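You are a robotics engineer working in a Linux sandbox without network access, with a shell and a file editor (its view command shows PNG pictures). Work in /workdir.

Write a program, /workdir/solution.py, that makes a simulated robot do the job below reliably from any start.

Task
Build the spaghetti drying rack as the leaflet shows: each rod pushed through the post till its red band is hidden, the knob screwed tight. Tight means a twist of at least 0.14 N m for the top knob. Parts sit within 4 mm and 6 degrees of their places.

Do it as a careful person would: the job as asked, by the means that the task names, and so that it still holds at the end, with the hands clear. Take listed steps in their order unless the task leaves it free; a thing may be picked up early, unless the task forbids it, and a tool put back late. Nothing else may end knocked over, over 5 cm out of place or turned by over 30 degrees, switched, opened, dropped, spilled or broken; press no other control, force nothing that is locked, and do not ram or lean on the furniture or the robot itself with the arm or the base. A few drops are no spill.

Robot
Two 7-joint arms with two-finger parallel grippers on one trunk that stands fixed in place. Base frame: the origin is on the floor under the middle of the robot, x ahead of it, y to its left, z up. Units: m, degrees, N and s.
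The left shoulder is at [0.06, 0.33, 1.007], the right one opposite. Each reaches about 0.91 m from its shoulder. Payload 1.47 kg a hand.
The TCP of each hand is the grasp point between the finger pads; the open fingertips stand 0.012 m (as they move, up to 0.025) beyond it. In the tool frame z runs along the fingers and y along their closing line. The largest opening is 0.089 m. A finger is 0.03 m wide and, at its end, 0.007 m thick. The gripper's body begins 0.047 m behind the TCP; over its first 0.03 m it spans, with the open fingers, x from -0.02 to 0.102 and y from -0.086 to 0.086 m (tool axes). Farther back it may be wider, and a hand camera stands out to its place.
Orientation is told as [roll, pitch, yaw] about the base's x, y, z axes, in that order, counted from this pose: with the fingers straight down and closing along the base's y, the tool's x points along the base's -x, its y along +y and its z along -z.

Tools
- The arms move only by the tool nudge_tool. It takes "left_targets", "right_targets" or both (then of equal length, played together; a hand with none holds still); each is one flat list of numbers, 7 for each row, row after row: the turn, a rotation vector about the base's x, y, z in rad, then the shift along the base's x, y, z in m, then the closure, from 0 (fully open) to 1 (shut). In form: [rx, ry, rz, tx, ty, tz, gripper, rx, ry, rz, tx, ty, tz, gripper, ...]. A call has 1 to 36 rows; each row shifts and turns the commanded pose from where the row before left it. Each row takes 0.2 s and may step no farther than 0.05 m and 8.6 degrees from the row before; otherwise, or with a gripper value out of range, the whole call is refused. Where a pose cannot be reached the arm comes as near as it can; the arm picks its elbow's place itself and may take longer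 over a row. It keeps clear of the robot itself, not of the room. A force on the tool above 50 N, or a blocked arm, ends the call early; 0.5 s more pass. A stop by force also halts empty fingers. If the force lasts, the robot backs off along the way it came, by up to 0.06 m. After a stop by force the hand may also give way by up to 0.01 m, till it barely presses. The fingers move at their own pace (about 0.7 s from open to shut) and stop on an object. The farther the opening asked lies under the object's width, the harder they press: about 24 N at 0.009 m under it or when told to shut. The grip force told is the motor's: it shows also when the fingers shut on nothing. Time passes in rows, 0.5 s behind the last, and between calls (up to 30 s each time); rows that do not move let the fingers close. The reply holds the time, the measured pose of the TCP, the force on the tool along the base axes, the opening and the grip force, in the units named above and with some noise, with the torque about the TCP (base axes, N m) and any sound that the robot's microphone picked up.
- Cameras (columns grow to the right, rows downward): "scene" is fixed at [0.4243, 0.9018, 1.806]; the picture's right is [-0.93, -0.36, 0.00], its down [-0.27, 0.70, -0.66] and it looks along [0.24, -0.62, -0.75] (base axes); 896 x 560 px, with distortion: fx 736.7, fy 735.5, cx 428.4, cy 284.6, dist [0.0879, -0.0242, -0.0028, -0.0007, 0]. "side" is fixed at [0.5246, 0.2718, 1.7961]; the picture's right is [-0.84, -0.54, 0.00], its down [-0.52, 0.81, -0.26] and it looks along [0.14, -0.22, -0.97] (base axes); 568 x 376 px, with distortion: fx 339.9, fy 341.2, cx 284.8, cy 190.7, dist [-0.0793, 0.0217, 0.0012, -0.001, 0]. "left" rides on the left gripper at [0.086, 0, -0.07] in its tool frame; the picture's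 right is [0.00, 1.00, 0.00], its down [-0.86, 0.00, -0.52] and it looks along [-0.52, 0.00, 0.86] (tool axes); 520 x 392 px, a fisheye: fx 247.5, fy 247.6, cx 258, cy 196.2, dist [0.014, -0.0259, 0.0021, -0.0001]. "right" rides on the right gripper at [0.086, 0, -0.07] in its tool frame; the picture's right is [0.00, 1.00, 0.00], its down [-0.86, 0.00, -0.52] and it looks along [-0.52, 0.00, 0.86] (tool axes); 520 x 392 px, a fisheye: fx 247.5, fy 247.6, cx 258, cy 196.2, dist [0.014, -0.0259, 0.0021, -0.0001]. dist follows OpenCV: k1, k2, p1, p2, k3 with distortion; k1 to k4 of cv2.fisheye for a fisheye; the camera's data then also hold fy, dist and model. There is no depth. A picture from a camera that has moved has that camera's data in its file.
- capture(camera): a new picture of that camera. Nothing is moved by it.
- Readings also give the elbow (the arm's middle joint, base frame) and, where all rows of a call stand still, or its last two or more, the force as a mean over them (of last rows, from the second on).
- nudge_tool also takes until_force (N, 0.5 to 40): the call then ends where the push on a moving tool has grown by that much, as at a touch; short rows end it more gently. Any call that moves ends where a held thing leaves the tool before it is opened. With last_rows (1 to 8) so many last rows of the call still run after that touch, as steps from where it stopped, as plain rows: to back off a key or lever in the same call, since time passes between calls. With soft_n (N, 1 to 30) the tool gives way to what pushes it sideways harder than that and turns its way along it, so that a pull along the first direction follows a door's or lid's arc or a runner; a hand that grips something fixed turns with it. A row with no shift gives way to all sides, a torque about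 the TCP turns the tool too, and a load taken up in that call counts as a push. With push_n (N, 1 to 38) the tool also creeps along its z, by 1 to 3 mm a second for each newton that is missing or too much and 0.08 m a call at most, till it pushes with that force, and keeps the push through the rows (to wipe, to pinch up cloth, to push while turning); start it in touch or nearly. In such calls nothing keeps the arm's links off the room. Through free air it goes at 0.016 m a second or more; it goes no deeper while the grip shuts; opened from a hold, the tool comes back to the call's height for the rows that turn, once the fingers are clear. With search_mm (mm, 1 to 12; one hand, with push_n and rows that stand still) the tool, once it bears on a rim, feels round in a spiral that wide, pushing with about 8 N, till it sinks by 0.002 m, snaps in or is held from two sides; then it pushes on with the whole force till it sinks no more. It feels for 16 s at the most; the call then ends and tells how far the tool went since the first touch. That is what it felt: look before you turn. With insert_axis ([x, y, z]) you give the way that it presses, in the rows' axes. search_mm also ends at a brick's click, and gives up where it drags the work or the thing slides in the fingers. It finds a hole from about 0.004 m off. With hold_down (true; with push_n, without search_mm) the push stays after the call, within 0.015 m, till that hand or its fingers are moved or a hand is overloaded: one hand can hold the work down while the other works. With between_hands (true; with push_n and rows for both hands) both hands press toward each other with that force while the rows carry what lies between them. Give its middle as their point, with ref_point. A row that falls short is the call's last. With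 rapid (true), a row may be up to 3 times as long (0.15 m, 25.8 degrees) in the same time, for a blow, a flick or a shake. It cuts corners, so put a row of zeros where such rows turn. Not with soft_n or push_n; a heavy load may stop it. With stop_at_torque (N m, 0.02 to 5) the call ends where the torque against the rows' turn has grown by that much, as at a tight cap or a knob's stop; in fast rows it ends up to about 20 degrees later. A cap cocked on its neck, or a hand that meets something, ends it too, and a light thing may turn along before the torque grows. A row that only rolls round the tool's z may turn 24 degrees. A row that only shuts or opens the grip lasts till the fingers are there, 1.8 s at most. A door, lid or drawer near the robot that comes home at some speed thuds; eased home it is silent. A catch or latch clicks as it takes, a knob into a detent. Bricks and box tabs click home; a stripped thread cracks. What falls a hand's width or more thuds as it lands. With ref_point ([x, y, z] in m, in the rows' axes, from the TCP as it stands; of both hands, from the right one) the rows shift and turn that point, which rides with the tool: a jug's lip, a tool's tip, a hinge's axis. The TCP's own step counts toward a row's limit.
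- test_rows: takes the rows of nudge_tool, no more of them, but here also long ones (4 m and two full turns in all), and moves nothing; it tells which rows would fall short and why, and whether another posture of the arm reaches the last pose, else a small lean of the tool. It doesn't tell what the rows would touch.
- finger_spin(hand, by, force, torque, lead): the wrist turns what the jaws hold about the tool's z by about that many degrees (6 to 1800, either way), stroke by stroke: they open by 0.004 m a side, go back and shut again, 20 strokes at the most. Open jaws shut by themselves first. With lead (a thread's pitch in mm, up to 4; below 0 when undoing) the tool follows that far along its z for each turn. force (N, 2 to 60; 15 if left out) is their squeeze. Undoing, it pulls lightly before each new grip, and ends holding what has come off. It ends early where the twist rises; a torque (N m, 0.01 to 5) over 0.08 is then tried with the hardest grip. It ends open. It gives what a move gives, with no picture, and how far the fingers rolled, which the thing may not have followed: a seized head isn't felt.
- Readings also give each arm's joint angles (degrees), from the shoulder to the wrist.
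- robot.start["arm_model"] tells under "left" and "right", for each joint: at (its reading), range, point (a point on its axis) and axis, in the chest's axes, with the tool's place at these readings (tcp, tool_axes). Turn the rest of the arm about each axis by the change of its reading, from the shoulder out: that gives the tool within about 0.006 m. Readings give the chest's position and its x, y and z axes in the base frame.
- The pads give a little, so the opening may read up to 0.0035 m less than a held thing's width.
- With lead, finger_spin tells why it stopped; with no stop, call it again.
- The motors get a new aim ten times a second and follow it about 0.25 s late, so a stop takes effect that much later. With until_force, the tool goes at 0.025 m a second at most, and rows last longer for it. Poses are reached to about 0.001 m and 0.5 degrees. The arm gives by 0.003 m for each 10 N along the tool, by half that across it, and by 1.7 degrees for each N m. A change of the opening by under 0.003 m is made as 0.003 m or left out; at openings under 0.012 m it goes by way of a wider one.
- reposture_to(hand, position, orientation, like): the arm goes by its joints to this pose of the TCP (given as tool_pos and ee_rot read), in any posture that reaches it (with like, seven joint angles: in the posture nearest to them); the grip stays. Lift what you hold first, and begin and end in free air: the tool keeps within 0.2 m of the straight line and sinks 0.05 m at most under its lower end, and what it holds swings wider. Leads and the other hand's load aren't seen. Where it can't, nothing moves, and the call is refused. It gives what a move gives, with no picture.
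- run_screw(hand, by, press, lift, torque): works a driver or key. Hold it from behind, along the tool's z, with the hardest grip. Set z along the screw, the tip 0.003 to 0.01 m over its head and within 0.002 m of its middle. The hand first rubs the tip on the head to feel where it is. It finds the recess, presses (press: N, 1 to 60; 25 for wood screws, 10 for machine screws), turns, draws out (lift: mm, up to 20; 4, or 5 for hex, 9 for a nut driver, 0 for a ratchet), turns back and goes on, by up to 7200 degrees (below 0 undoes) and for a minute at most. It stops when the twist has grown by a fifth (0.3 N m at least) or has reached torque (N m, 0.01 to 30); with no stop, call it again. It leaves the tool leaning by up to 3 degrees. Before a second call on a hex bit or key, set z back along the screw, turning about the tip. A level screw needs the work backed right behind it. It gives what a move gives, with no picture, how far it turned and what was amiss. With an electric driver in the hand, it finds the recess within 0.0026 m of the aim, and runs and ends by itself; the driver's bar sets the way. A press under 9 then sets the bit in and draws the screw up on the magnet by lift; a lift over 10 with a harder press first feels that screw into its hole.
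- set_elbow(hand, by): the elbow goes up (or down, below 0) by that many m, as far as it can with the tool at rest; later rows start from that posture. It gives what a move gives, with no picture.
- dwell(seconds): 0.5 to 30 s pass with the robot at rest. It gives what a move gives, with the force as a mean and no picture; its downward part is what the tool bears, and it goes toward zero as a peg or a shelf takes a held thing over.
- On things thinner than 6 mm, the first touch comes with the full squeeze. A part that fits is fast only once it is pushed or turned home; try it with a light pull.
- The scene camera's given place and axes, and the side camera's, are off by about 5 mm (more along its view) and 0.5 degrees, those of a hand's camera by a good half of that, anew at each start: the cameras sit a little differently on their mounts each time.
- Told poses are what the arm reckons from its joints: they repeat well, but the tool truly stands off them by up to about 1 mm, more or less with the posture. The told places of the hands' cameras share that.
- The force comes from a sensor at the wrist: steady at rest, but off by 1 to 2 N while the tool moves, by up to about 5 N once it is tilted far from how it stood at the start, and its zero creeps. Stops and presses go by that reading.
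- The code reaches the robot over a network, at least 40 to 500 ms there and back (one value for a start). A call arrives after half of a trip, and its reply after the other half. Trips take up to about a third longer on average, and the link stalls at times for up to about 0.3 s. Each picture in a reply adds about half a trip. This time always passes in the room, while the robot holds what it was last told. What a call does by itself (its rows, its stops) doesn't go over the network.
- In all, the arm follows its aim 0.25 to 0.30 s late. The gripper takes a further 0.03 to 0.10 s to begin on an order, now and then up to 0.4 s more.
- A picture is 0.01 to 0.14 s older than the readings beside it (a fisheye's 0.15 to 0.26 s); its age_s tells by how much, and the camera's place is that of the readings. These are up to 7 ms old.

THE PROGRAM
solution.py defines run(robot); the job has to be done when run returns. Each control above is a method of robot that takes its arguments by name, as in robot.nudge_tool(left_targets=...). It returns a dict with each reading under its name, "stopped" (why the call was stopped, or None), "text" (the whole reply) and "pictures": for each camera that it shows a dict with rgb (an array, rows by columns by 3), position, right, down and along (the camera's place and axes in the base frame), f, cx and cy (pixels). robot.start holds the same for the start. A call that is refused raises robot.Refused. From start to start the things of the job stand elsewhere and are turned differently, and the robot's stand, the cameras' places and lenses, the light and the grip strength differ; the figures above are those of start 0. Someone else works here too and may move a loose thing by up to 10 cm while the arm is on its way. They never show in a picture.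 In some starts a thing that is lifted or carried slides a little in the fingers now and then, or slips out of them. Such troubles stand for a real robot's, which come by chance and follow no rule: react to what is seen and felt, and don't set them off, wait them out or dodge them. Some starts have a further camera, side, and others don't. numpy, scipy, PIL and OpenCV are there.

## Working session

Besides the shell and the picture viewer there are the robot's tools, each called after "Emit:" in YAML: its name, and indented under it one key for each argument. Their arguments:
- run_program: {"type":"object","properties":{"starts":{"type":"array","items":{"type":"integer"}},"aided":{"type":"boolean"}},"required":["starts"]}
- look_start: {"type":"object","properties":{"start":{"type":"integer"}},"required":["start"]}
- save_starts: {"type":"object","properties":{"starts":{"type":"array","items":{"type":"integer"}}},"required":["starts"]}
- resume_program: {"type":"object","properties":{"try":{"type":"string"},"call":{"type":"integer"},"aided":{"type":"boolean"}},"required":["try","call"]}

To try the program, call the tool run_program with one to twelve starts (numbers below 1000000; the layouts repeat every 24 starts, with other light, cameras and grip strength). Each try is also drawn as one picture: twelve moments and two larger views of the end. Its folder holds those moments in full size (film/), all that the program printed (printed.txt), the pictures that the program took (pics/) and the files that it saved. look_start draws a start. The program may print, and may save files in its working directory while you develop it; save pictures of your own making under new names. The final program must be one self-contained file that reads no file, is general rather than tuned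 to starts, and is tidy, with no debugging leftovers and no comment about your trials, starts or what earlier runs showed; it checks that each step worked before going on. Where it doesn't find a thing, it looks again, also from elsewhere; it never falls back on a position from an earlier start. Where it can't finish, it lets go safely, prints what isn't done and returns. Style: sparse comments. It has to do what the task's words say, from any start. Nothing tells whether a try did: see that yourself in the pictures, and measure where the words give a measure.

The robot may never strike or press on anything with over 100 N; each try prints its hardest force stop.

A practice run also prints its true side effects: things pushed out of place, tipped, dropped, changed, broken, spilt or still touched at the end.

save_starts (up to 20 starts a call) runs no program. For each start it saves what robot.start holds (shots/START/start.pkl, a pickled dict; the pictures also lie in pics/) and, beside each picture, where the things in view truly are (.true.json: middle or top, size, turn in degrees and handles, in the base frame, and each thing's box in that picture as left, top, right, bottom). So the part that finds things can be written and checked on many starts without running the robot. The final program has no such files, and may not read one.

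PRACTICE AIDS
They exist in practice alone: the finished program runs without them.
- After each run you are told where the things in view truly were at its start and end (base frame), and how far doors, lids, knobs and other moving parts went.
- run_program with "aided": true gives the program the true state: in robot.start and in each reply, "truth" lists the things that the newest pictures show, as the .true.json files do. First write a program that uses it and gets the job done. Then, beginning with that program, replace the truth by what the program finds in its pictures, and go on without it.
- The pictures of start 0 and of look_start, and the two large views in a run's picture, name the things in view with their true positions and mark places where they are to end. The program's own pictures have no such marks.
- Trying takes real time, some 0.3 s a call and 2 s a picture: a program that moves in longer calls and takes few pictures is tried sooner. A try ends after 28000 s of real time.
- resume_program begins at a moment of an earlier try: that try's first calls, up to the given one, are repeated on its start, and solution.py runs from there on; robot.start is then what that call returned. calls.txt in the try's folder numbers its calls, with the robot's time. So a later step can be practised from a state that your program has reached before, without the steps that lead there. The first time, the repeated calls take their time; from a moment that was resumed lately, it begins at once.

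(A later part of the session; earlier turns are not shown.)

View /workdir/dev/v/m0.png

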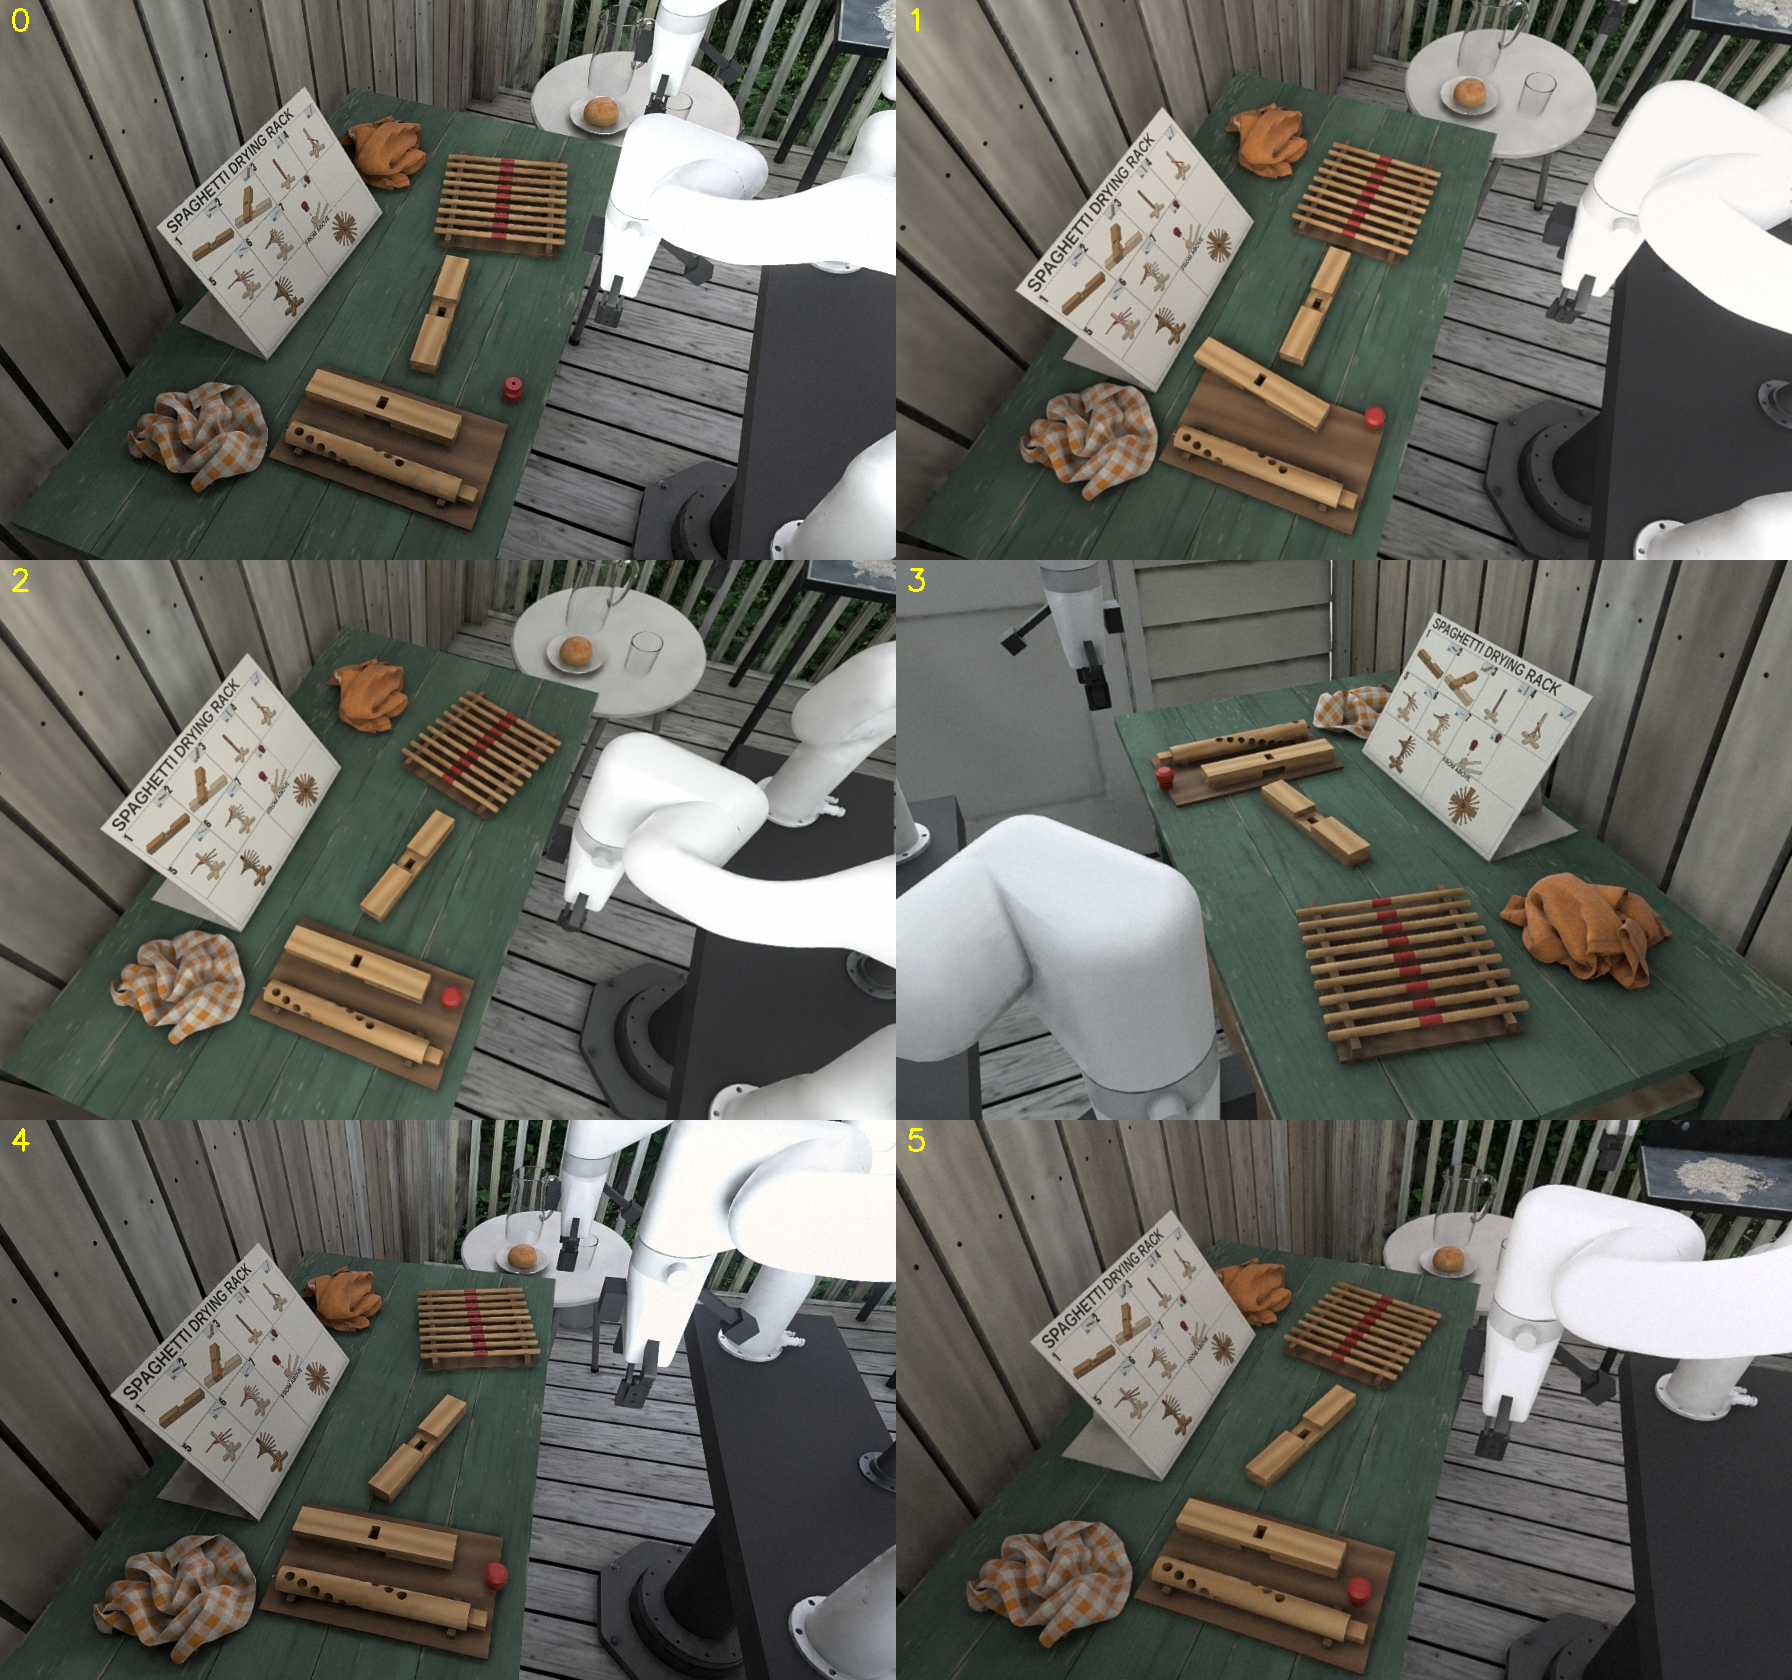

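```bash
cd /workdir; cat > dev/base.py <<'E'
import numpy as np, cv2, pickle
from scipy.spatial.transform import Rotation as Rot
R0=np.diag([-1.,1.,-1.])
def rpy(r,p,y): return Rot.from_euler('xyz',[r,p,y],degrees=True).as_matrix()@R0
class Bot:
    def __init__(s,robot):
        s.r=robot; s.last=robot.start; s.g={'left':0.,'right':0.}; s.n=0
        s.cmd={h:s.pose(h) for h in s.g}
    def pose(s,h): return np.array(s.last[h+'_tool_pos'],float), rpy(*s.last[h+'_ee_rot'])
    def move(s,h,p=None,R=None,g=None,step=0.04,ang=8,**kw):
        p0,Ra=s.pose(h)
        p=p0 if p is None else np.array(p,float); R=Ra if R is None else R
        if g is not None: s.g[h]=g
        rv=Rot.from_matrix(R@Ra.T).as_rotvec()
        n=int(max(1,np.ceil(np.linalg.norm(p-p0)/step),np.ceil(np.degrees(np.linalg.norm(rv))/ang)))
        row=list(rv/n)+list((p-p0)/n)+[s.g[h]]
        while n>0:
            k=min(n,36); n-=k
            s.last=s.r.nudge_tool(**{h+'_targets':[float(x) for x in row*k]},**kw)
            if s.last['stopped']: print('STOP',s.last['stopped']); break
        return s.last
    def shot(s,cam,name=None):
        o=s.r.capture(camera=cam); pic=o['pictures'][cam]; s.n+=1
        pickle.dump(dict(pic=pic,truth=o.get('truth'),state={k:v for k,v in s.last.items() if k!='pictures'}),open(f'{name or s.n}_{cam}.pkl','wb'))
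        return pic
def cam_pose(c,look,up):
    """tool pose that puts the camera at c looking at look with picture-up near up"""
    a=np.array(look,float)-c; a/=np.linalg.norm(a)
    d=-np.array(up,float); d-=a*(d@a); d/=np.linalg.norm(d); r=np.cross(d,a)
    C=np.array([[0,1,0],[-.855,0,-.5184],[-.5184,0,.855]]).T
    R=np.array([r,d,a]).T@C.T
    R=Rot.from_matrix(R).as_matrix()
    return np.array(c)-R@[.086,0,-.07],R
E
cat dev/base.py > solution.py; cat >> solution.py <<'E'
def run(robot):
    b=Bot(robot)
    print(robot.start.get('truth'))
    b.move('left',[0.45,0.40,1.05],rpy(0,0,0))
    print(b.last['text']); print(b.last['pictures'].keys())
    for i,y in enumerate((0.0,0.1,0.2)):
        b.move('right',[0.80,y,0.93],rpy(0,-25,0))
        print(b.last['text'])
        b.shot('right',f'leaf{i}')
    b.move('right',[0.6,-0.2,1.0],rpy(0,0,0))
    b.move('right',[0.72,-0.23,0.87],rpy(0,20,0)); b.shot('right','rods')
    b.move('right',[0.6,-0.3,1.0],rpy(0,0,0))
    for i,p in enumerate(([0.66,0.42,0.85],[0.76,0.42,0.85],[0.86,0.42,0.86],[0.75,0.32,0.86],[0.72,0.094,0.85],[0.55,0.214,0.83])):
        b.move('left',p,rpy(0,15,0)); b.shot('left',f'part{i}')
    print(b.last['text'])
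E
```

```text
(no output)
```

Emit:
run_program:
  starts: [0]
  aided: true

```text
start 0: the program ran to its end; ended at 29 s after 23 calls; force stops 0; side effects: none; picture: runs/003_start0/film.png
truly, at the start (base frame, m): lower foot middle [0.714, 0.094, 0.754], turned -84.0 degrees; upper foot middle [0.732, 0.325, 0.762], turned 0.0 degrees; rack post middle [0.701, 0.421, 0.766], turned -90.0 degrees; drying rod middle [0.671, -0.12, 0.766], turned 13.0 degrees; drying rod middle [0.677, -0.148, 0.766], turned 13.0 degrees; drying rod middle [0.684, -0.176, 0.766], turned 13.0 degrees; drying rod middle [0.69, -0.205, 0.766], turned 13.0 degrees; drying rod middle [0.697, -0.234, 0.766], turned 13.0 degrees; drying rod middle [0.703, -0.261, 0.766], turned 13.0 degrees; drying rod middle [0.71, -0.289, 0.766], turned 13.0 degrees; drying rod middle [0.716, -0.319, 0.766], turned 13.0 degrees; drying rod middle [0.723, -0.346, 0.766], turned 13.0 degrees; top knob middle [0.542, 0.214, 0.758], turned 117.0 degrees; rod board middle [0.697, -0.233, 0.753], turned -77.0 degrees; post board middle [0.7, 0.37, 0.751], turned -90.0 degrees
truly, at the end (base frame, m): lower foot middle [0.714, 0.094, 0.754], turned -84.0 degrees; upper foot middle [0.732, 0.325, 0.762], turned 0.0 degrees; rack post middle [0.701, 0.421, 0.766], turned -90.0 degrees; drying rod middle [0.671, -0.12, 0.766], turned 13.0 degrees; drying rod middle [0.677, -0.148, 0.766], turned 13.0 degrees; drying rod middle [0.684, -0.176, 0.766], turned 13.0 degrees; drying rod middle [0.69, -0.205, 0.766], turned 13.0 degrees; drying rod middle [0.697, -0.234, 0.766], turned 13.0 degrees; drying rod middle [0.703, -0.261, 0.766], turned 13.0 degrees; drying rod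 middle [0.71, -0.289, 0.766], turned 13.0 degrees; drying rod middle [0.716, -0.319, 0.766], turned 13.0 degrees; drying rod middle [0.723, -0.346, 0.766], turned 13.0 degrees; top knob middle [0.542, 0.214, 0.758], turned 117.0 degrees; post board middle [0.7, 0.37, 0.751], turned -90.0 degrees; rod board middle [0.697, -0.233, 0.753], turned -77.0 degrees
eft_contact_force: [-0.1, 0.1, 0.1]
left_wrist_torque: [-0.02, -0.01, -0.01]
left_width: 0.0888
left_gripper_force: 0.0
left_joint angles: [42.3, -23.8, -43.5, 119.4, -16.5, 78.8, -175.4]
left_elbow: [0.0231, 0.4131, 1.2899]
right_tool_pos: [0.7893, -0.0026, 0.9325]
right_ee_rot: [-0.2, -24.5, 0.1]
right_contact_force: [0.0, 0.4, 0.4]
right_wrist_torque: [-0.07, 0.03, -0.02]
right_width: 0.0888
right_gripper_force: 0.1
right_joint angles: [25.1, 69.2, 10.1, 22.6, -22.1, 67.4, -148.4]
right_elbow: [0.3209, -0.1981, 1.063]
right hand out of reach, approached as far as the arm can: row 1 (row 1: the arm is stretched; short by 0.033 m and 0.0 degrees)
right joints allow a turn about the tool's z of: [330.0, -20.0]
chest position: [0.0, -0.0001, 1.0069]
chest axes: [[1.0, 0.0, 0.0], [0.0, 1.0, 0.0], [0.0, 0.0, 1.0]]
time_s: 8.9
left_tool_pos: [0.4495, 0.4004, 1.0502]
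left_ee_rot: [0.0, 0.0, 0.0]
left_contact_force: [-0.1, 0.0, 0.1]
left_wrist_torque: [-0.01, -0.01, -0.01]
left_width: 0.0888
left_gripper_force: 0.0
left_joint angles: [42.3, -23.8, -43.5, 119.4, -16.5, 78.8, -175.4]
left_elbow: [0.0231, 0.4131, 1.2899]
right_tool_pos: [0.7882, -0.0003, 0.9312]
right_ee_rot: [-0.2, -24.5, 0.1]
right_contact_force: [0.2, 0.5, 0.8]
right_wrist_torque: [-0.07, 0.08, -0.03]
right_width: 0.0888
right_gripper_force: 0.0
right_joint angles: [25.5, 70.0, 9.9, 21.2, -21.9, 67.9, -148.5]
right_elbow: [0.321, -0.196, 1.0579]
right hand out of reach, approached as far as the arm can: row 1 (row 1: the arm is stretched; short by 0.031 m and 0.0 degrees)
right joints allow a turn about the tool's z of: [330.0, -20.0]
chest position: [0.0, -0.0001, 1.0069]
chest axes: [[1.0, 0.0, 0.0], [0.0, 1.0, 0.0], [0.0, 0.0, 1.0]]
time_s: 29.1
left_tool_pos: [0.5511, 0.2134, 0.8295]
left_ee_rot: [0.1, 15.2, 0.1]
left_contact_force: [-0.1, 0.3, -0.1]
left_wrist_torque: [-0.03, -0.01, 0.03]
left_width: 0.0888
left_gripper_force: 0.0
left_joint angles: [135.8, -65.0, -99.7, 98.1, -54.7, 88.0, -132.2]
left_elbow: [0.289, 0.481, 1.123]
right_tool_pos: [0.5998, -0.2998, 1.0002]
right_ee_rot: [-0.1, 0.2, 0.0]
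right_contact_force: [-0.2, 0.0, 0.3]
right_wrist_torque: [0.0, -0.02, 0.0]
right_width: 0.0888
right_gripper_force: 0.1
right_joint angles: [-15.7, 13.6, 21.5, 95.5, -5.3, 72.1, -173.1]
right_elbow: [0.177, -0.3431, 1.2801]
left joints allow a turn about the tool's z of: [50.0, -330.0]
chest position: [-0.0001, -0.0001, 1.0069]
chest axes: [[1.0, 0.0, 0.0], [0.0, 1.0, 0.0], [0.0, 0.0, 1.0]]
```

```bash
cd /workdir; ls runs runs/003_start0 runs/003_start0/pics; head -c 6000 runs/003_start0/printed.txt; echo; cat runs/003_start0/calls.txt | cut -c1-200; cat > dev/show.py <<'E'
import sys,pickle,cv2,numpy as np
out=sys.argv[1]; sc=float(sys.argv[2]); nc=int(sys.argv[3]); ims=[]
for f in sys.argv[4:]:
    if f.endswith('.pkl'): im=pickle.load(open(f,'rb'))['pic']['rgb'][:,:,::-1]
    else: im=cv2.imread(f)
    im=cv2.resize(im,None,fx=sc,fy=sc,interpolation=cv2.INTER_CUBIC)
    cv2.putText(im,f.split('/')[-1],(5,18),0,.6,(0,255,255),1); ims.append(im)
H=max(i.shape[0] for i in ims);W=max(i.shape[1] for i in ims)
ims=[cv2.copyMakeBorder(i,0,H-i.shape[0],0,W-i.shape[1],0) for i in ims]
while len(ims)%nc: ims.append(ims[0]*0)
cv2.imwrite(out,np.vstack([np.hstack(ims[k:k+nc]) for k in range(0,len(ims),nc)]))
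E
cd runs/003_start0; python3 ../../dev/show.py ../../dev/v/a.png 1.7 2 leaf*.pkl rods*.pkl;  python3 ../../dev/show.py ../../dev/v/b.png 1.5 2 part*.pkl
```

```text
runs:
003_start0

runs/003_start0:
calls.txt
film
film.png
leaf0_right.pkl
leaf1_right.pkl
leaf2_right.pkl
part0_left.pkl
part1_left.pkl
part2_left.pkl
part3_left.pkl
part4_left.pkl
part5_left.pkl
pics
printed.txt
rods_right.pkl
solution.py

runs/003_start0/pics:
000_left.json
000_left.png
000_right.json
000_right.png
000_scene.json
000_scene.png
000_side.json
000_side.png
004_right.json
004_right.png
006_right.json
006_right.png
008_right.json
008_right.png
012_right.json
012_right.png
015_left.json
015_left.png
018_left.json
018_left.png
020_left.json
020_left.png
022_left.json
022_left.png
025_left.json
025_left.png
027_left.json
027_left.png
[{'name': 'lower foot', 'centre': [0.714, 0.094, 0.754], 'size': [0.26, 0.046, 0.028], 'yaw': -84.0, 'tilt': 0, 'foot_top_z': [0.74, 0.768]}, {'name': 'upper foot', 'centre': [0.732, 0.325, 0.762], 'size': [0.26, 0.046, 0.028], 'yaw': 0.0, 'tilt': 0, 'foot_top_z': [0.748, 0.776]}, {'name': 'rack post', 'centre': [0.701, 0.421, 0.766], 'size': [0.036, 0.036, 0.323], 'yaw': -90.0, 'tilt': 90, 'foot_top_z': [0.747, 0.785]}, {'name': 'drying rod', 'centre': [0.671, -0.12, 0.766], 'size': [0.26, 0.012, 0.012], 'yaw': 13.0, 'tilt': 8, 'foot_top_z': [0.759, 0.773]}, {'name': 'drying rod', 'centre': [0.677, -0.148, 0.766], 'size': [0.26, 0.012, 0.012], 'yaw': 13.0, 'tilt': 8, 'foot_top_z': [0.759, 0.773]}, {'name': 'drying rod', 'centre': [0.684, -0.176, 0.766], 'size': [0.26, 0.012, 0.012], 'yaw': 13.0, 'tilt': 8, 'foot_top_z': [0.759, 0.773]}, {'name': 'drying rod', 'centre': [0.69, -0.205, 0.766], 'size': [0.26, 0.012, 0.012], 'yaw': 13.0, 'tilt': 8, 'foot_top_z': [0.759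, 0.773]}, {'name': 'drying rod', 'centre': [0.697, -0.234, 0.766], 'size': [0.26, 0.012, 0.012], 'yaw': 13.0, 'tilt': 8, 'foot_top_z': [0.759, 0.773]}, {'name': 'drying rod', 'centre': [0.703, -0.261, 0.766], 'size': [0.26, 0.012, 0.012], 'yaw': 13.0, 'tilt': 8, 'foot_top_z': [0.759, 0.773]}, {'name': 'drying rod', 'centre': [0.71, -0.289, 0.766], 'size': [0.26, 0.012, 0.012], 'yaw': 13.0, 'tilt': 8, 'foot_top_z': [0.759, 0.773]}, {'name': 'drying rod', 'centre': [0.716, -0.319, 0.766], 'size': [0.26, 0.012, 0.012], 'yaw': 13.0, 'tilt': 8, 'foot_top_z': [0.759, 0.773]}, {'name': 'drying rod', 'centre': [0.723, -0.346, 0.766], 'size': [0.26, 0.012, 0.012], 'yaw': 13.0, 'tilt': 8, 'foot_top_z': [0.759, 0.773]}, {'name': 'top knob', 'centre': [0.542, 0.214, 0.758], 'size': [0.034, 0.034, 0.037], 'yaw': 117.0, 'tilt': 180, 'foot_top_z': [0.74, 0.777]}, {'name': 'rod board', 'centre': [0.697, -0.233, 0.753], 'size': [0.28, 0.24, 0.026], 'yaw': -77.0, 'tilt': 0, 'foot_top_z': [0.74, 0.766]}, {'name': 'post board', 'centre': [0.7, 0.37, 0.751], 'size': [0.19, 0.34, 0.022], 'yaw': -90.0, 'tilt': 0, 'foot_top_z': [0.74, 0.762]}]
time_s: 1.8
left_tool_pos: [0.4501, 0.4006, 1.0501]
left_ee_rot: [-0.1, 0.0, 0.0]
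left_contact_force: [0.2, 0.2, -0.3]
left_wrist_torque: [-0.03, 0.02, 0.0]
left_width: 0.0888
left_gripper_force: 0.1
left_joint angles: [42.6, -23.7, -43.8, 119.3, -16.4, 78.8, -175.5]
left_elbow: [0.0231, 0.4131, 1.2899]
right_tool_pos: [0.445, -0.2163, 1.0652]
right_ee_rot: [0.1, -0.1, 0.0]
right_contact_force: [-0.1, -0.1, 0.3]
right_wrist_torque: [0.02, -0.02, 0.0]
right_width: 0.0888
right_gripper_force: 0.0
right_joint angles: [98.6, -41.6, -58.5, 114.2, -34.5, 90.4, -132.4]
right_elbow: [0.1298, -0.495, 1.244]
left joints allow a turn about the tool's z of: [40.0, -360.0]
chest position: [0.0, -0.0001, 1.0069]
chest axes: [[1.0, 0.0, 0.0], [0.0, 1.0, 0.0], [0.0, 0.0, 1.0]]
dict_keys([])
time_s: 6.9
left_tool_pos: [0.4495, 0.4005, 1.0502]
left_ee_rot: [0.0, 0.0, 0.0]
left_contact_force: [0.1, 0.1, 0.0]
left_wrist_torque: [-0.01, 0.01, 0.0]
left_width: 0.0888
left_gripper_force: 0.1
left_joint angles: [42.3, -23.8, -43.5, 119.4, -16.5, 78.8, -175.4]
left_elbow: [0.0231, 0.4131, 1.2899]
right_tool_pos: [0.7901, -0.0043, 0.9311]
right_ee_rot: [-0.2, -24.3, 0.2]
right_contact_force: [-0.3, 0.8, 0.5]
right_wrist_torque: [-0.1, -0.02, -0.03]
right_width: 0.0888
right_gripper_force: 0.0
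right_joint angles: [24.8, 69.3, 10.6, 22.5, -22.5, 67.4, -148.6]
right_elbow: [0.321, -0.1982, 1.062]
right hand out of reach, approached as far as the arm can: row 11 (row 11: the arm is stretched; short by 0.012 m and 1.0 degrees)
right joints allow a turn about the tool's z of: [330.0, -20.0]
chest position: [0.0, -0.0, 1.0069]
chest axes: [[1.0, 0.0001, 0.0], [-0.0001, 1.0, 0.0], [0.0, 0.0, 1.0]]
time_s: 7.9
left_tool_pos: [0.4495, 0.4003, 1.0502]
left_ee_rot: [0.0, 0.0, 0.0]
left_contact_force: [-0.1, 0.1, 0.1]
left_wrist_torque: [-0.02, -0.01, -0.01]
left_width: 0.0888
left_gripper_force: 0.0
left_joint angles: [42.3, -23.8, -43.5, 119.4, -16.5, 78.8, -175.4]
left_elbow: [0.0231, 0.4131, 1.2899]
right_tool_pos: [0.7893, -0.0026, 0.9325]
right_ee_rot: [-0.2, -24.5, 0.1]
right_contact_force: [0.0, 0.4, 0.4]
right_wrist_torque: [-0.07, 0.03, -0.02]
right_width: 0.0888
right_gripper_force: 0.1
right_joint angles: [25.1, 69.2, 10.1, 22.6, -22.1, 67.4, -148.4]
right_elbow: [0.3209, -0.1981, 1.063]
right hand out of reach, approached as far as the arm can: row 1 (row 1: the arm is stretched; short by 0.033 m and 0.0 degrees)
right joints allow a turn about the tool's z of: [330.0, -20.0]
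chest position: [0.0, -0.0001, 1.0069]
chest axes: [[1.0, 0.0, 0.0], [0.0, 1.0, 0.0], [0.0, 0.0, 1.0]]
time_s: 8.9
left_tool_pos: [0.4495, 0.4004, 1.0502]
left_ee_rot: [0.0, 0.0, 0.0]
left_contact_force: [-0.1, 0.0, 0.1]
left_wrist_torque: [-0.01, -0.01, -0.01]
left_width: 0.0888
left_gripper_force: 0.0
left_joint angles: [42.3, -23.8, -43.5, 119.4, -16.5, 78.8, -175.4]
left_elbow: [0.0231, 0.4131, 1.2899]
right_tool_pos: [0.7882, -0.0003, 0.9312]
right_ee_rot: [-0.2, -24.5, 0.1]
right_contact_force: [0.2, 0.5, 0.8]
right_wrist_torque: [-0.07, 0.08, -0.03]
right_width: 0.0888
right_gripper_force: 0.0
right_joint angles: [25.5, 70.0, 9.9, 21.2, -21.9, 67.9, -148.5]
right_elbow: [0.321, -0.196, 1.0579]
right hand out of reach, approached as far as the arm can: row 1 (row 1: the arm is stretched; short by 0.031 m and 0.0 degrees)
right joints allow a turn about the tool's z of: [330.0, -20.0]
chest position: [0.0, -0.0001, 1.0069]
chest axes: [[1.0, 0.0, 0.0], [0.0, 1.0, 0.0], [0.0, 0.0, 1.0]]
time_s: 29.1
left_tool_pos: [0.5511, 0.2134, 0.8295]
left_ee_rot: [0.1, 15.2, 0.1]
left_contact_force: [-0.1, 0.3, -0.1]
left_wrist_torque: [-0.03, -0.01, 0.03]
left_width: 0.0888
left_gripper_force: 0.0
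left_joint angles: [135.8, -65.0, -99.7, 98.1, -54.7, 88.0, -132.2]
left_elbow: [0.289, 0.481, 1.123]
right_tool_pos: [0.5998, -0.2998, 1.0002]
right_ee_rot: [-0.1, 0.2, 0.0]
r
1 1.8 s nudge_tool
2 6.9 s nudge_tool
3 7.0 s capture
4 7.9 s nudge_tool
5 8.0 s capture
6 8.9 s nudge_tool
7 9.0 s capture
8 11.6 s nudge_tool
9 14.1 s nudge_tool
10 14.2 s capture
11 16.1 s nudge_tool
12 19.1 s nudge_tool
13 19.2 s capture
14 20.5 s nudge_tool
15 20.6 s capture
16 22.3 s nudge_tool
17 22.4 s capture
18 23.6 s nudge_tool
19 23.6 s capture
20 26.3 s nudge_tool
21 26.4 s capture
22 29.1 s nudge_tool
23 29.2 s capture
```

View /workdir/dev/v/a.png

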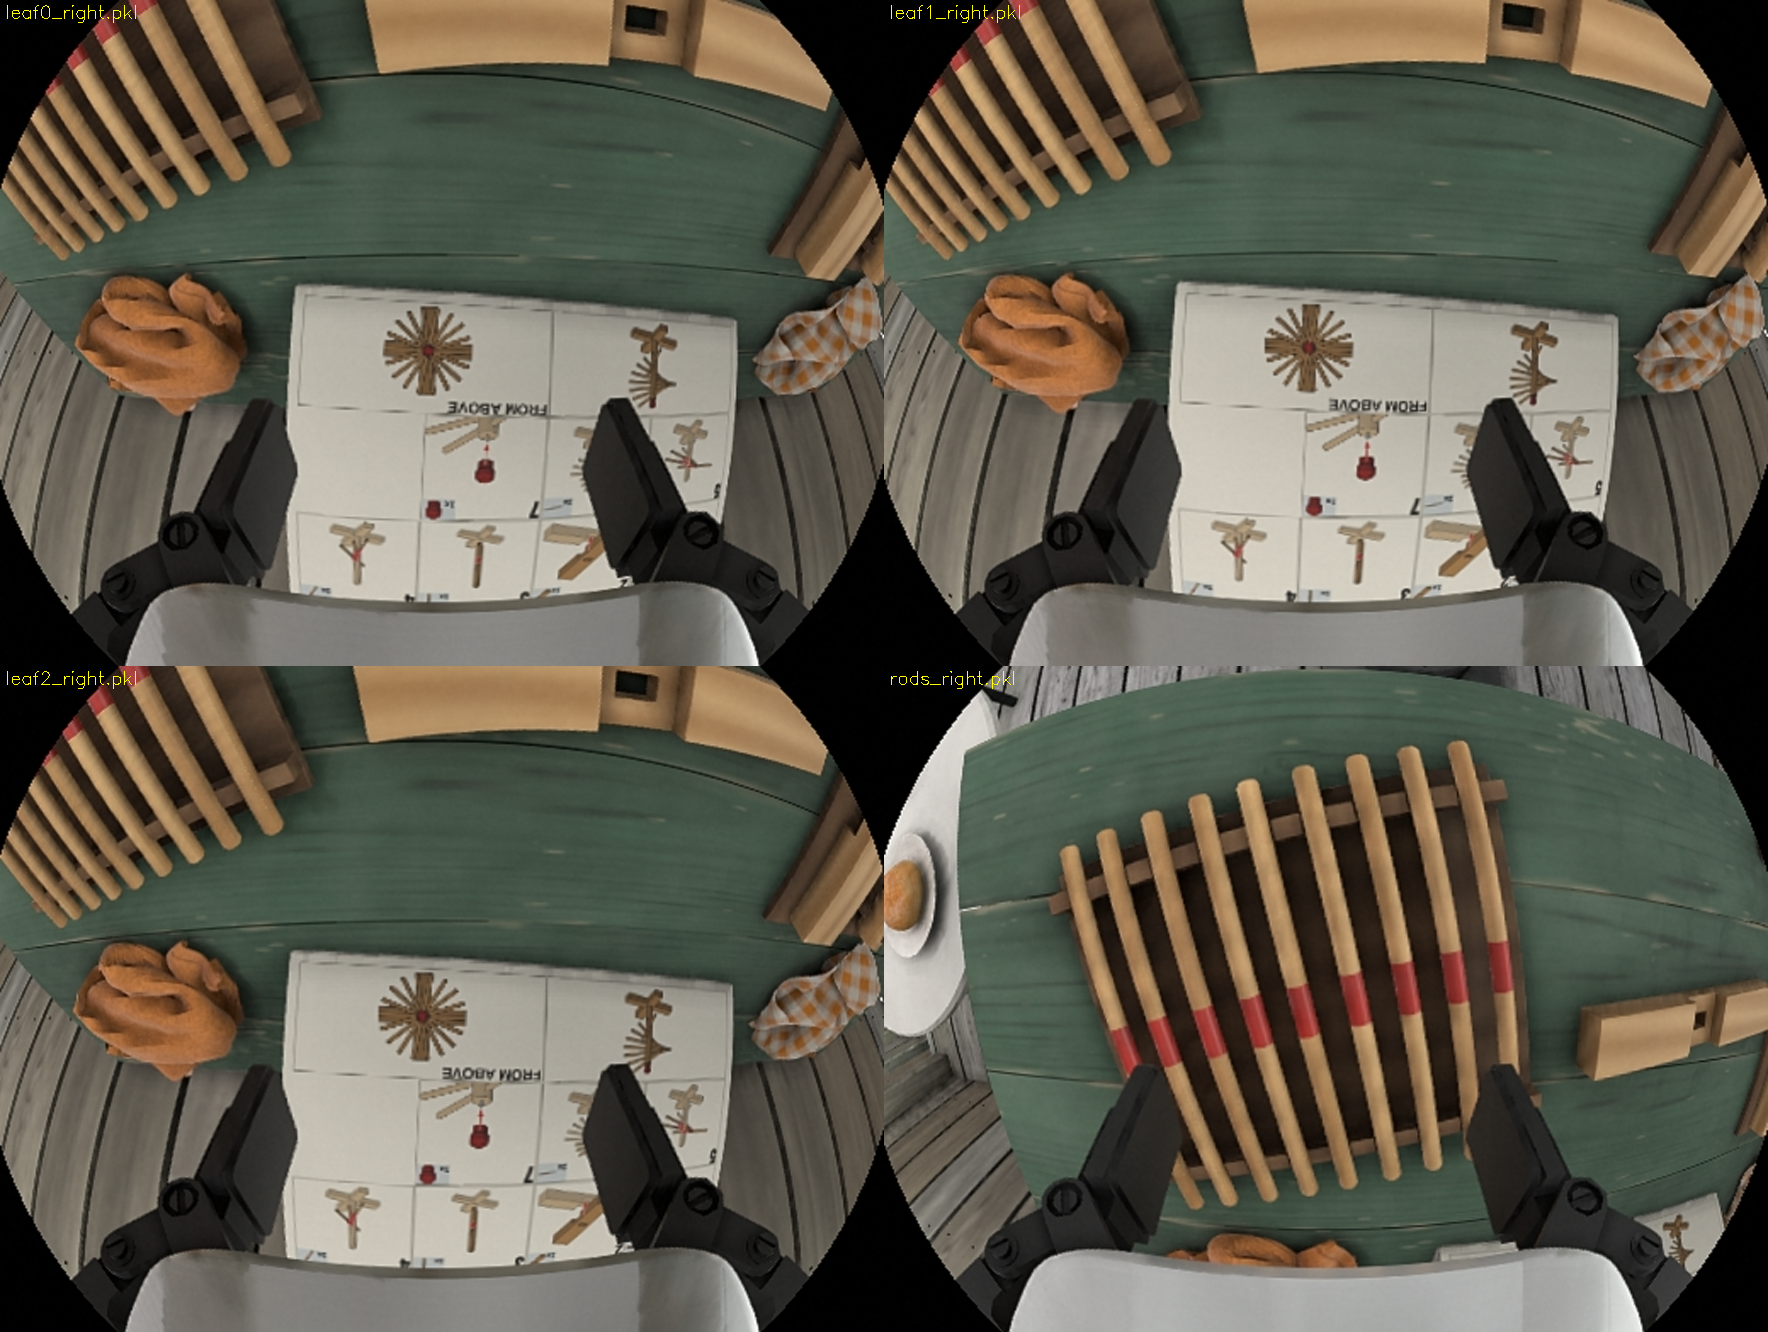

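View /workdir/dev/v/b.png

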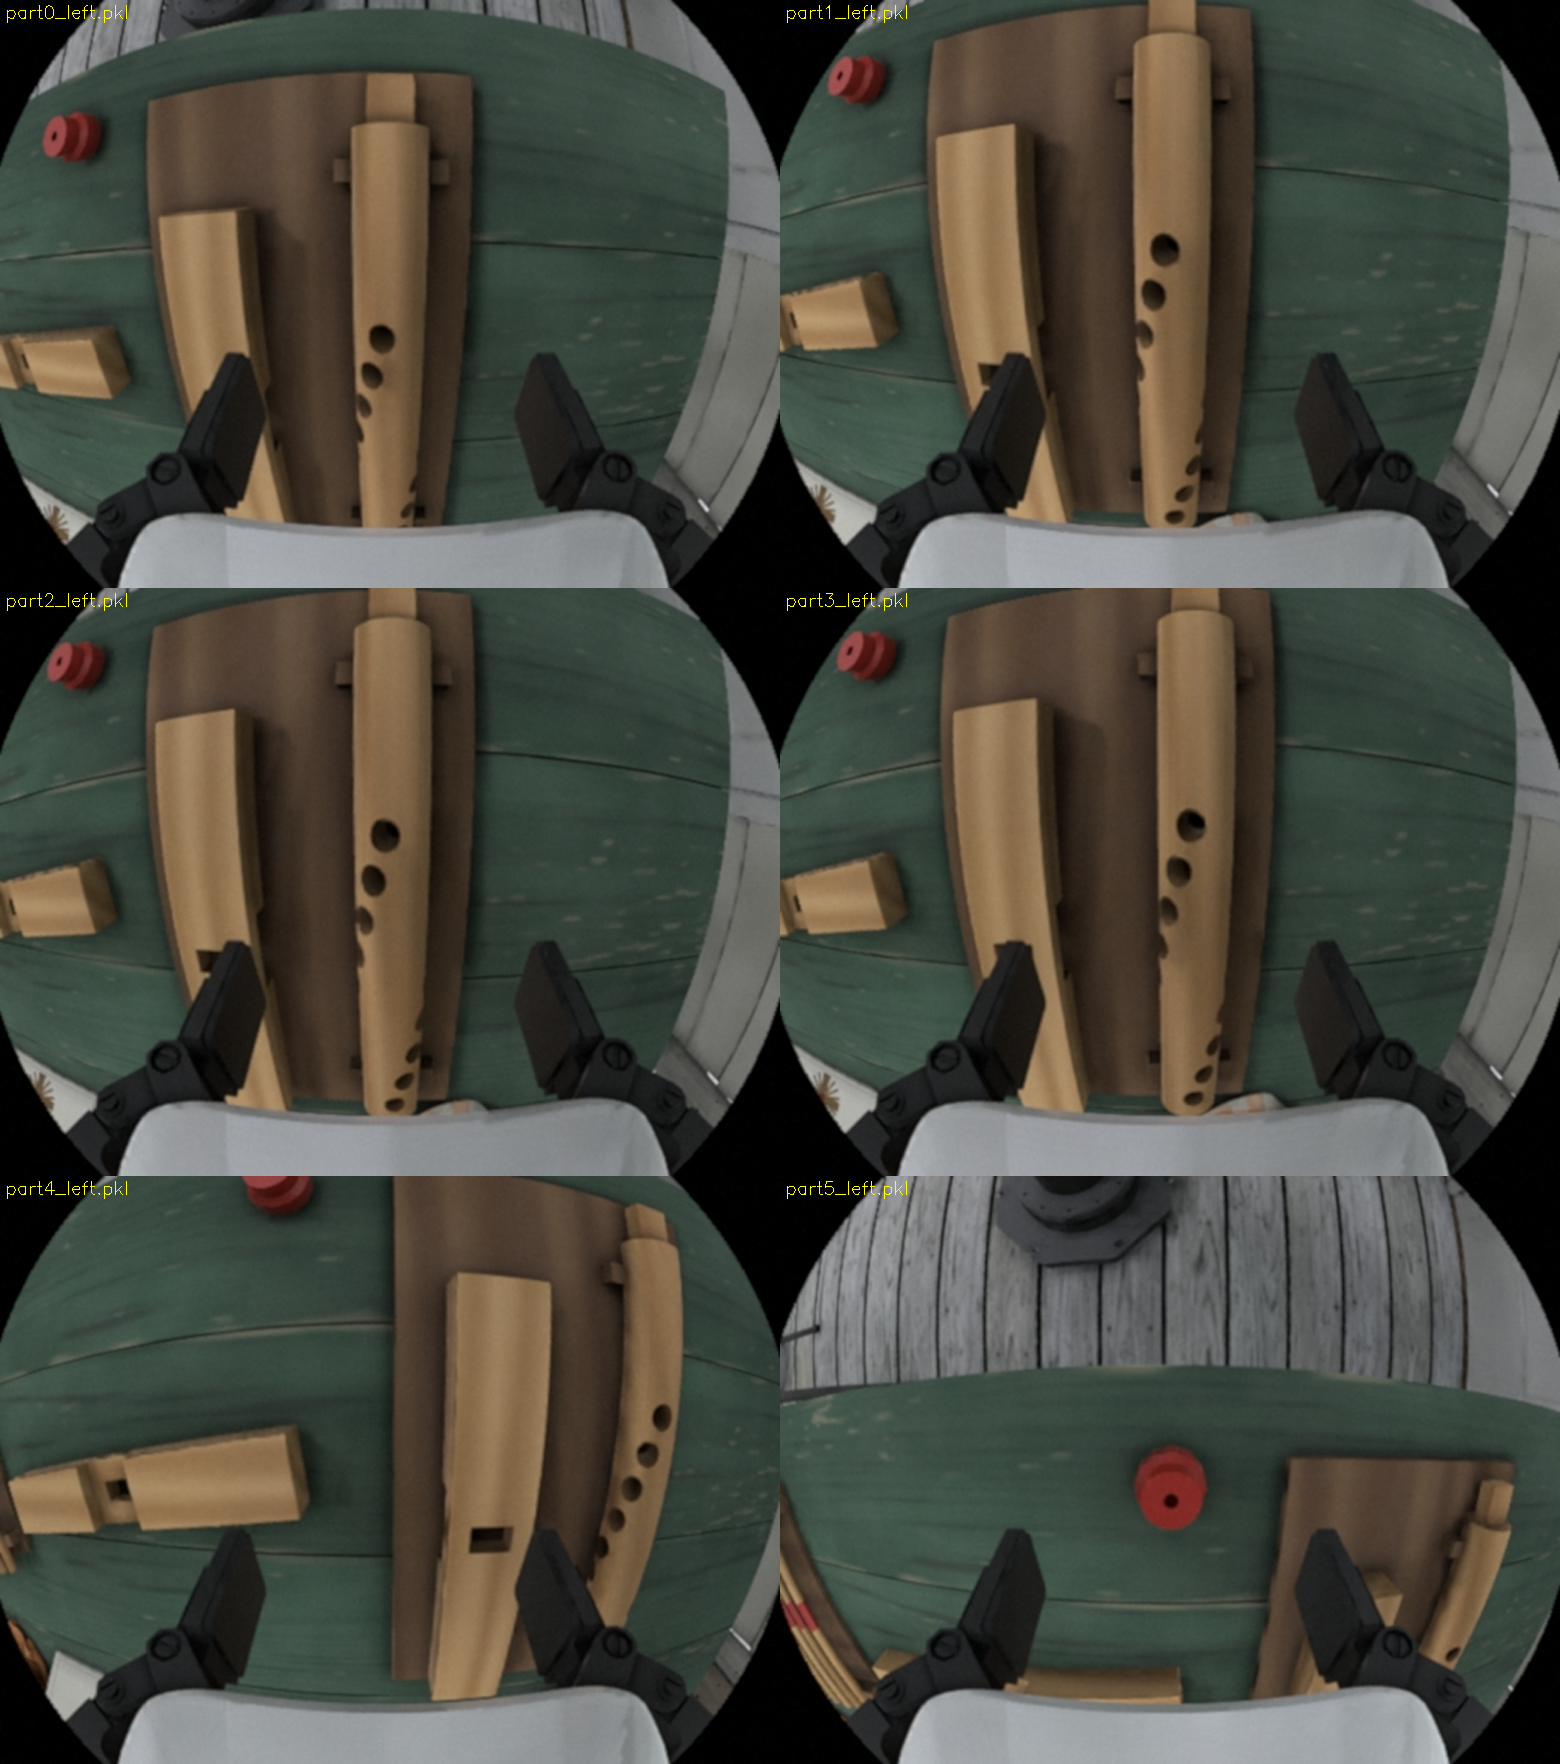

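```bash
cd /workdir; cat dev/base.py > solution.py; cat >> solution.py <<'E'
def run(robot):
    b=Bot(robot)
    b.move('right',[0.45,-0.35,1.05],rpy(0,0,0))
    for i,(y,z,x) in enumerate(((0.22,0.93,0.85),(0.12,0.93,0.85),(0.02,0.93,0.83),(0.2,0.99,0.87),(0.08,0.99,0.86),(0.2,0.86,0.83),(0.08,0.86,0.82))):
        b.move('left',[x,y,z],rpy(0,-50,-15))
        print(b.last['left_tool_pos'],b.last['left_joint angles'])
        b.shot('left',f'leaf{i}')
    b.move('left',[0.5,0.4,1.0],rpy(0,0,0))
    for i,(y,z,x) in enumerate(((0.0,0.95,0.85),(0.1,0.97,0.82),(0.0,1.02,0.88))):
        b.move('right',[x,y,z],rpy(0,-55,25))
        print(b.last['right_tool_pos'],b.last['right_joint angles'])
        b.shot('right',f'leafr{i}')
E
```

```text
(no output)
```

Emit:
run_program:
  starts: [4]

```text
start 4: the program ran to its end; ended at 29 s after 22 calls; force stops 0; side effects: none; picture: runs/004_start4/film.png
truly, at the start (base frame, m): lower foot middle [0.704, 0.117, 0.754], turned -111.0 degrees; upper foot middle [0.732, 0.325, 0.762], turned 0.0 degrees; rack post middle [0.701, 0.421, 0.766], turned -90.0 degrees; drying rod middle [0.632, -0.151, 0.766], turned 15.0 degrees; drying rod middle [0.639, -0.179, 0.766], turned 15.0 degrees; drying rod middle [0.647, -0.207, 0.766], turned 15.0 degrees; drying rod middle [0.654, -0.235, 0.766], turned 15.0 degrees; drying rod middle [0.662, -0.265, 0.766], turned 15.0 degrees; drying rod middle [0.669, -0.291, 0.766], turned 15.0 degrees; drying rod middle [0.677, -0.319, 0.766], turned 15.0 degrees; drying rod middle [0.685, -0.349, 0.766], turned 15.0 degrees; drying rod middle [0.692, -0.375, 0.766], turned 15.0 degrees; top knob middle [0.534, 0.354, 0.766], turned -74.0 degrees; rod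 board middle [0.662, -0.264, 0.753], turned -75.0 degrees
truly, at the end (base frame, m): lower foot middle [0.704, 0.117, 0.754], turned -111.0 degrees; upper foot middle [0.732, 0.325, 0.762], turned 0.0 degrees; rack post middle [0.701, 0.421, 0.766], turned -90.0 degrees; drying rod middle [0.632, -0.151, 0.766], turned 15.0 degrees; drying rod middle [0.639, -0.179, 0.766], turned 15.0 degrees; drying rod middle [0.647, -0.207, 0.766], turned 15.0 degrees; drying rod middle [0.654, -0.235, 0.766], turned 15.0 degrees; drying rod middle [0.662, -0.265, 0.766], turned 15.0 degrees; drying rod middle [0.669, -0.291, 0.766], turned 15.0 degrees; drying rod middle [0.677, -0.319, 0.766], turned 15.0 degrees; drying rod middle [0.685, -0.349, 0.766], turned 15.0 degrees; drying rod middle [0.692, -0.375, 0.766], turned 15.0 degrees; top knob middle [0.534, 0.354, 0.766], turned -74.0 degrees; rack leaflet middle [1.02, 0.112, 0.873], turned -93.0 degrees; post board middle [0.7, 0.37, 0.751], turned -90.0 degrees; rod board middle [0.662, -0.264, 0.753], turned -75.0 degrees
[0.8496, 0.2196, 0.9303] [-15.8, 49.4, 28.3, 79.9, -43.9, 7.5, -159.9]
[0.8504, 0.1181, 0.9299] [-0.9, 51.5, 20.1, 72.3, -46.0, 10.7, -148.6]
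[0.8291, 0.0206, 0.9295] [11.9, 52.8, 13.5, 67.5, -48.6, 14.1, -137.1]
[0.8713, 0.2003, 0.9899] [-13.6, 50.3, 32.8, 69.6, -39.6, 17.8, -165.0]
[0.86, 0.0819, 0.9889] [1.8, 52.4, 25.1, 62.2, -43.4, 21.5, -152.3]
[0.8297, 0.2001, 0.8599] [-6.4, 51.6, 13.5, 83.1, -52.1, -3.8, -144.1]
[0.8204, 0.0805, 0.861] [13.5, 52.8, 0.8, 77.6, -46.9, -0.3, -134.2]
[0.8509, -0.0013, 0.9506] [175.1, -70.3, -124.3, 55.0, -82.8, 24.7, -144.5]
[0.8358, 0.045, 0.9578] [175.4, -86.9, -87.7, 53.3, -116.6, 44.9, -145.4]
[0.8381, 0.0423, 0.9609] [175.5, -86.8, -87.4, 52.7, -116.0, 44.9, -146.3]
```

```bash
cd /workdir; cat > dev/cam.py <<'E'
import numpy as np, cv2
def project(c,P):
    P=np.asarray(P,float); d=P-np.asarray(c['position'])
    x,y,z=d@np.asarray(c['right']),d@np.asarray(c['down']),d@np.asarray(c['along'])
    k=c['dist']
    if c['model']=='fisheye':
        r=np.hypot(x,y); t=np.arctan2(r,z); t2=t*t
        s=t*(1+t2*(k[0]+t2*(k[1]+t2*(k[2]+t2*k[3]))))/np.maximum(r,1e-9); u,v=x*s,y*s
    else:
        x,y=x/z,y/z; r2=x*x+y*y; s=1+r2*(k[0]+r2*(k[1]+r2*k[4]))
        u=x*s+2*k[2]*x*y+k[3]*(r2+2*x*x); v=y*s+k[2]*(r2+2*y*y)+2*k[3]*x*y
    return np.stack([c['f']*u+c['cx'],c['fy']*v+c['cy']],-1)
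def rays(c,uv):
    uv=np.asarray(uv,float); sh=uv.shape[:-1]
    K=np.array([[c['f'],0,c['cx']],[0,c['fy'],c['cy']],[0,0,1]])
    q=uv.reshape(-1,1,2)
    n=(cv2.fisheye.undistortPoints(q,K,np.asarray(c['dist'],float)) if c['model']=='fisheye' else cv2.undistortPoints(q,K,np.asarray(c['dist'],float))).reshape(-1,2)
    d=n[:,:1]*c['right']+n[:,1:]*c['down']+c['along']
    return (d/np.linalg.norm(d,axis=1,keepdims=True)).reshape(*sh,3)
def warp(c,o,ex,ey,w,h,res):
    u,v=np.meshgrid((np.arange(int(w/res))+.5)*res-w/2,(np.arange(int(h/res))+.5)*res-h/2)
    P=np.asarray(o)+u[...,None]*np.asarray(ex)+v[...,None]*np.asarray(ey)
    m=project(c,P).astype(np.float32)
    return cv2.remap(c['rgb'],m[...,0],m[...,1],cv2.INTER_CUBIC)
E
cd dev; python3 - <<'E'
import pickle,numpy as np,cv2
from cam import *
a=np.radians(-93); ex=np.array([np.cos(a),np.sin(a),0]); f=np.array([-np.sin(a),np.cos(a),0])
t=np.radians(30); ey=-(f*np.sin(t)+np.array([0,0,np.cos(t)]))
ims=[]
for n in ('leaf3_left','leaf4_left','leaf5_left','leafr0_right'):
    c=pickle.load(open(f'../runs/004_start4/{n}.pkl','rb'))['pic']
    ims.append(warp(c,[1.02,.112,.873],ex,ey,.46,.36,.0005)[:,:,::-1])
cv2.imwrite('v/a.png',np.vstack([np.hstack(ims[:2]),np.hstack(ims[2:])]))
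E
```

```text
(no output)
```

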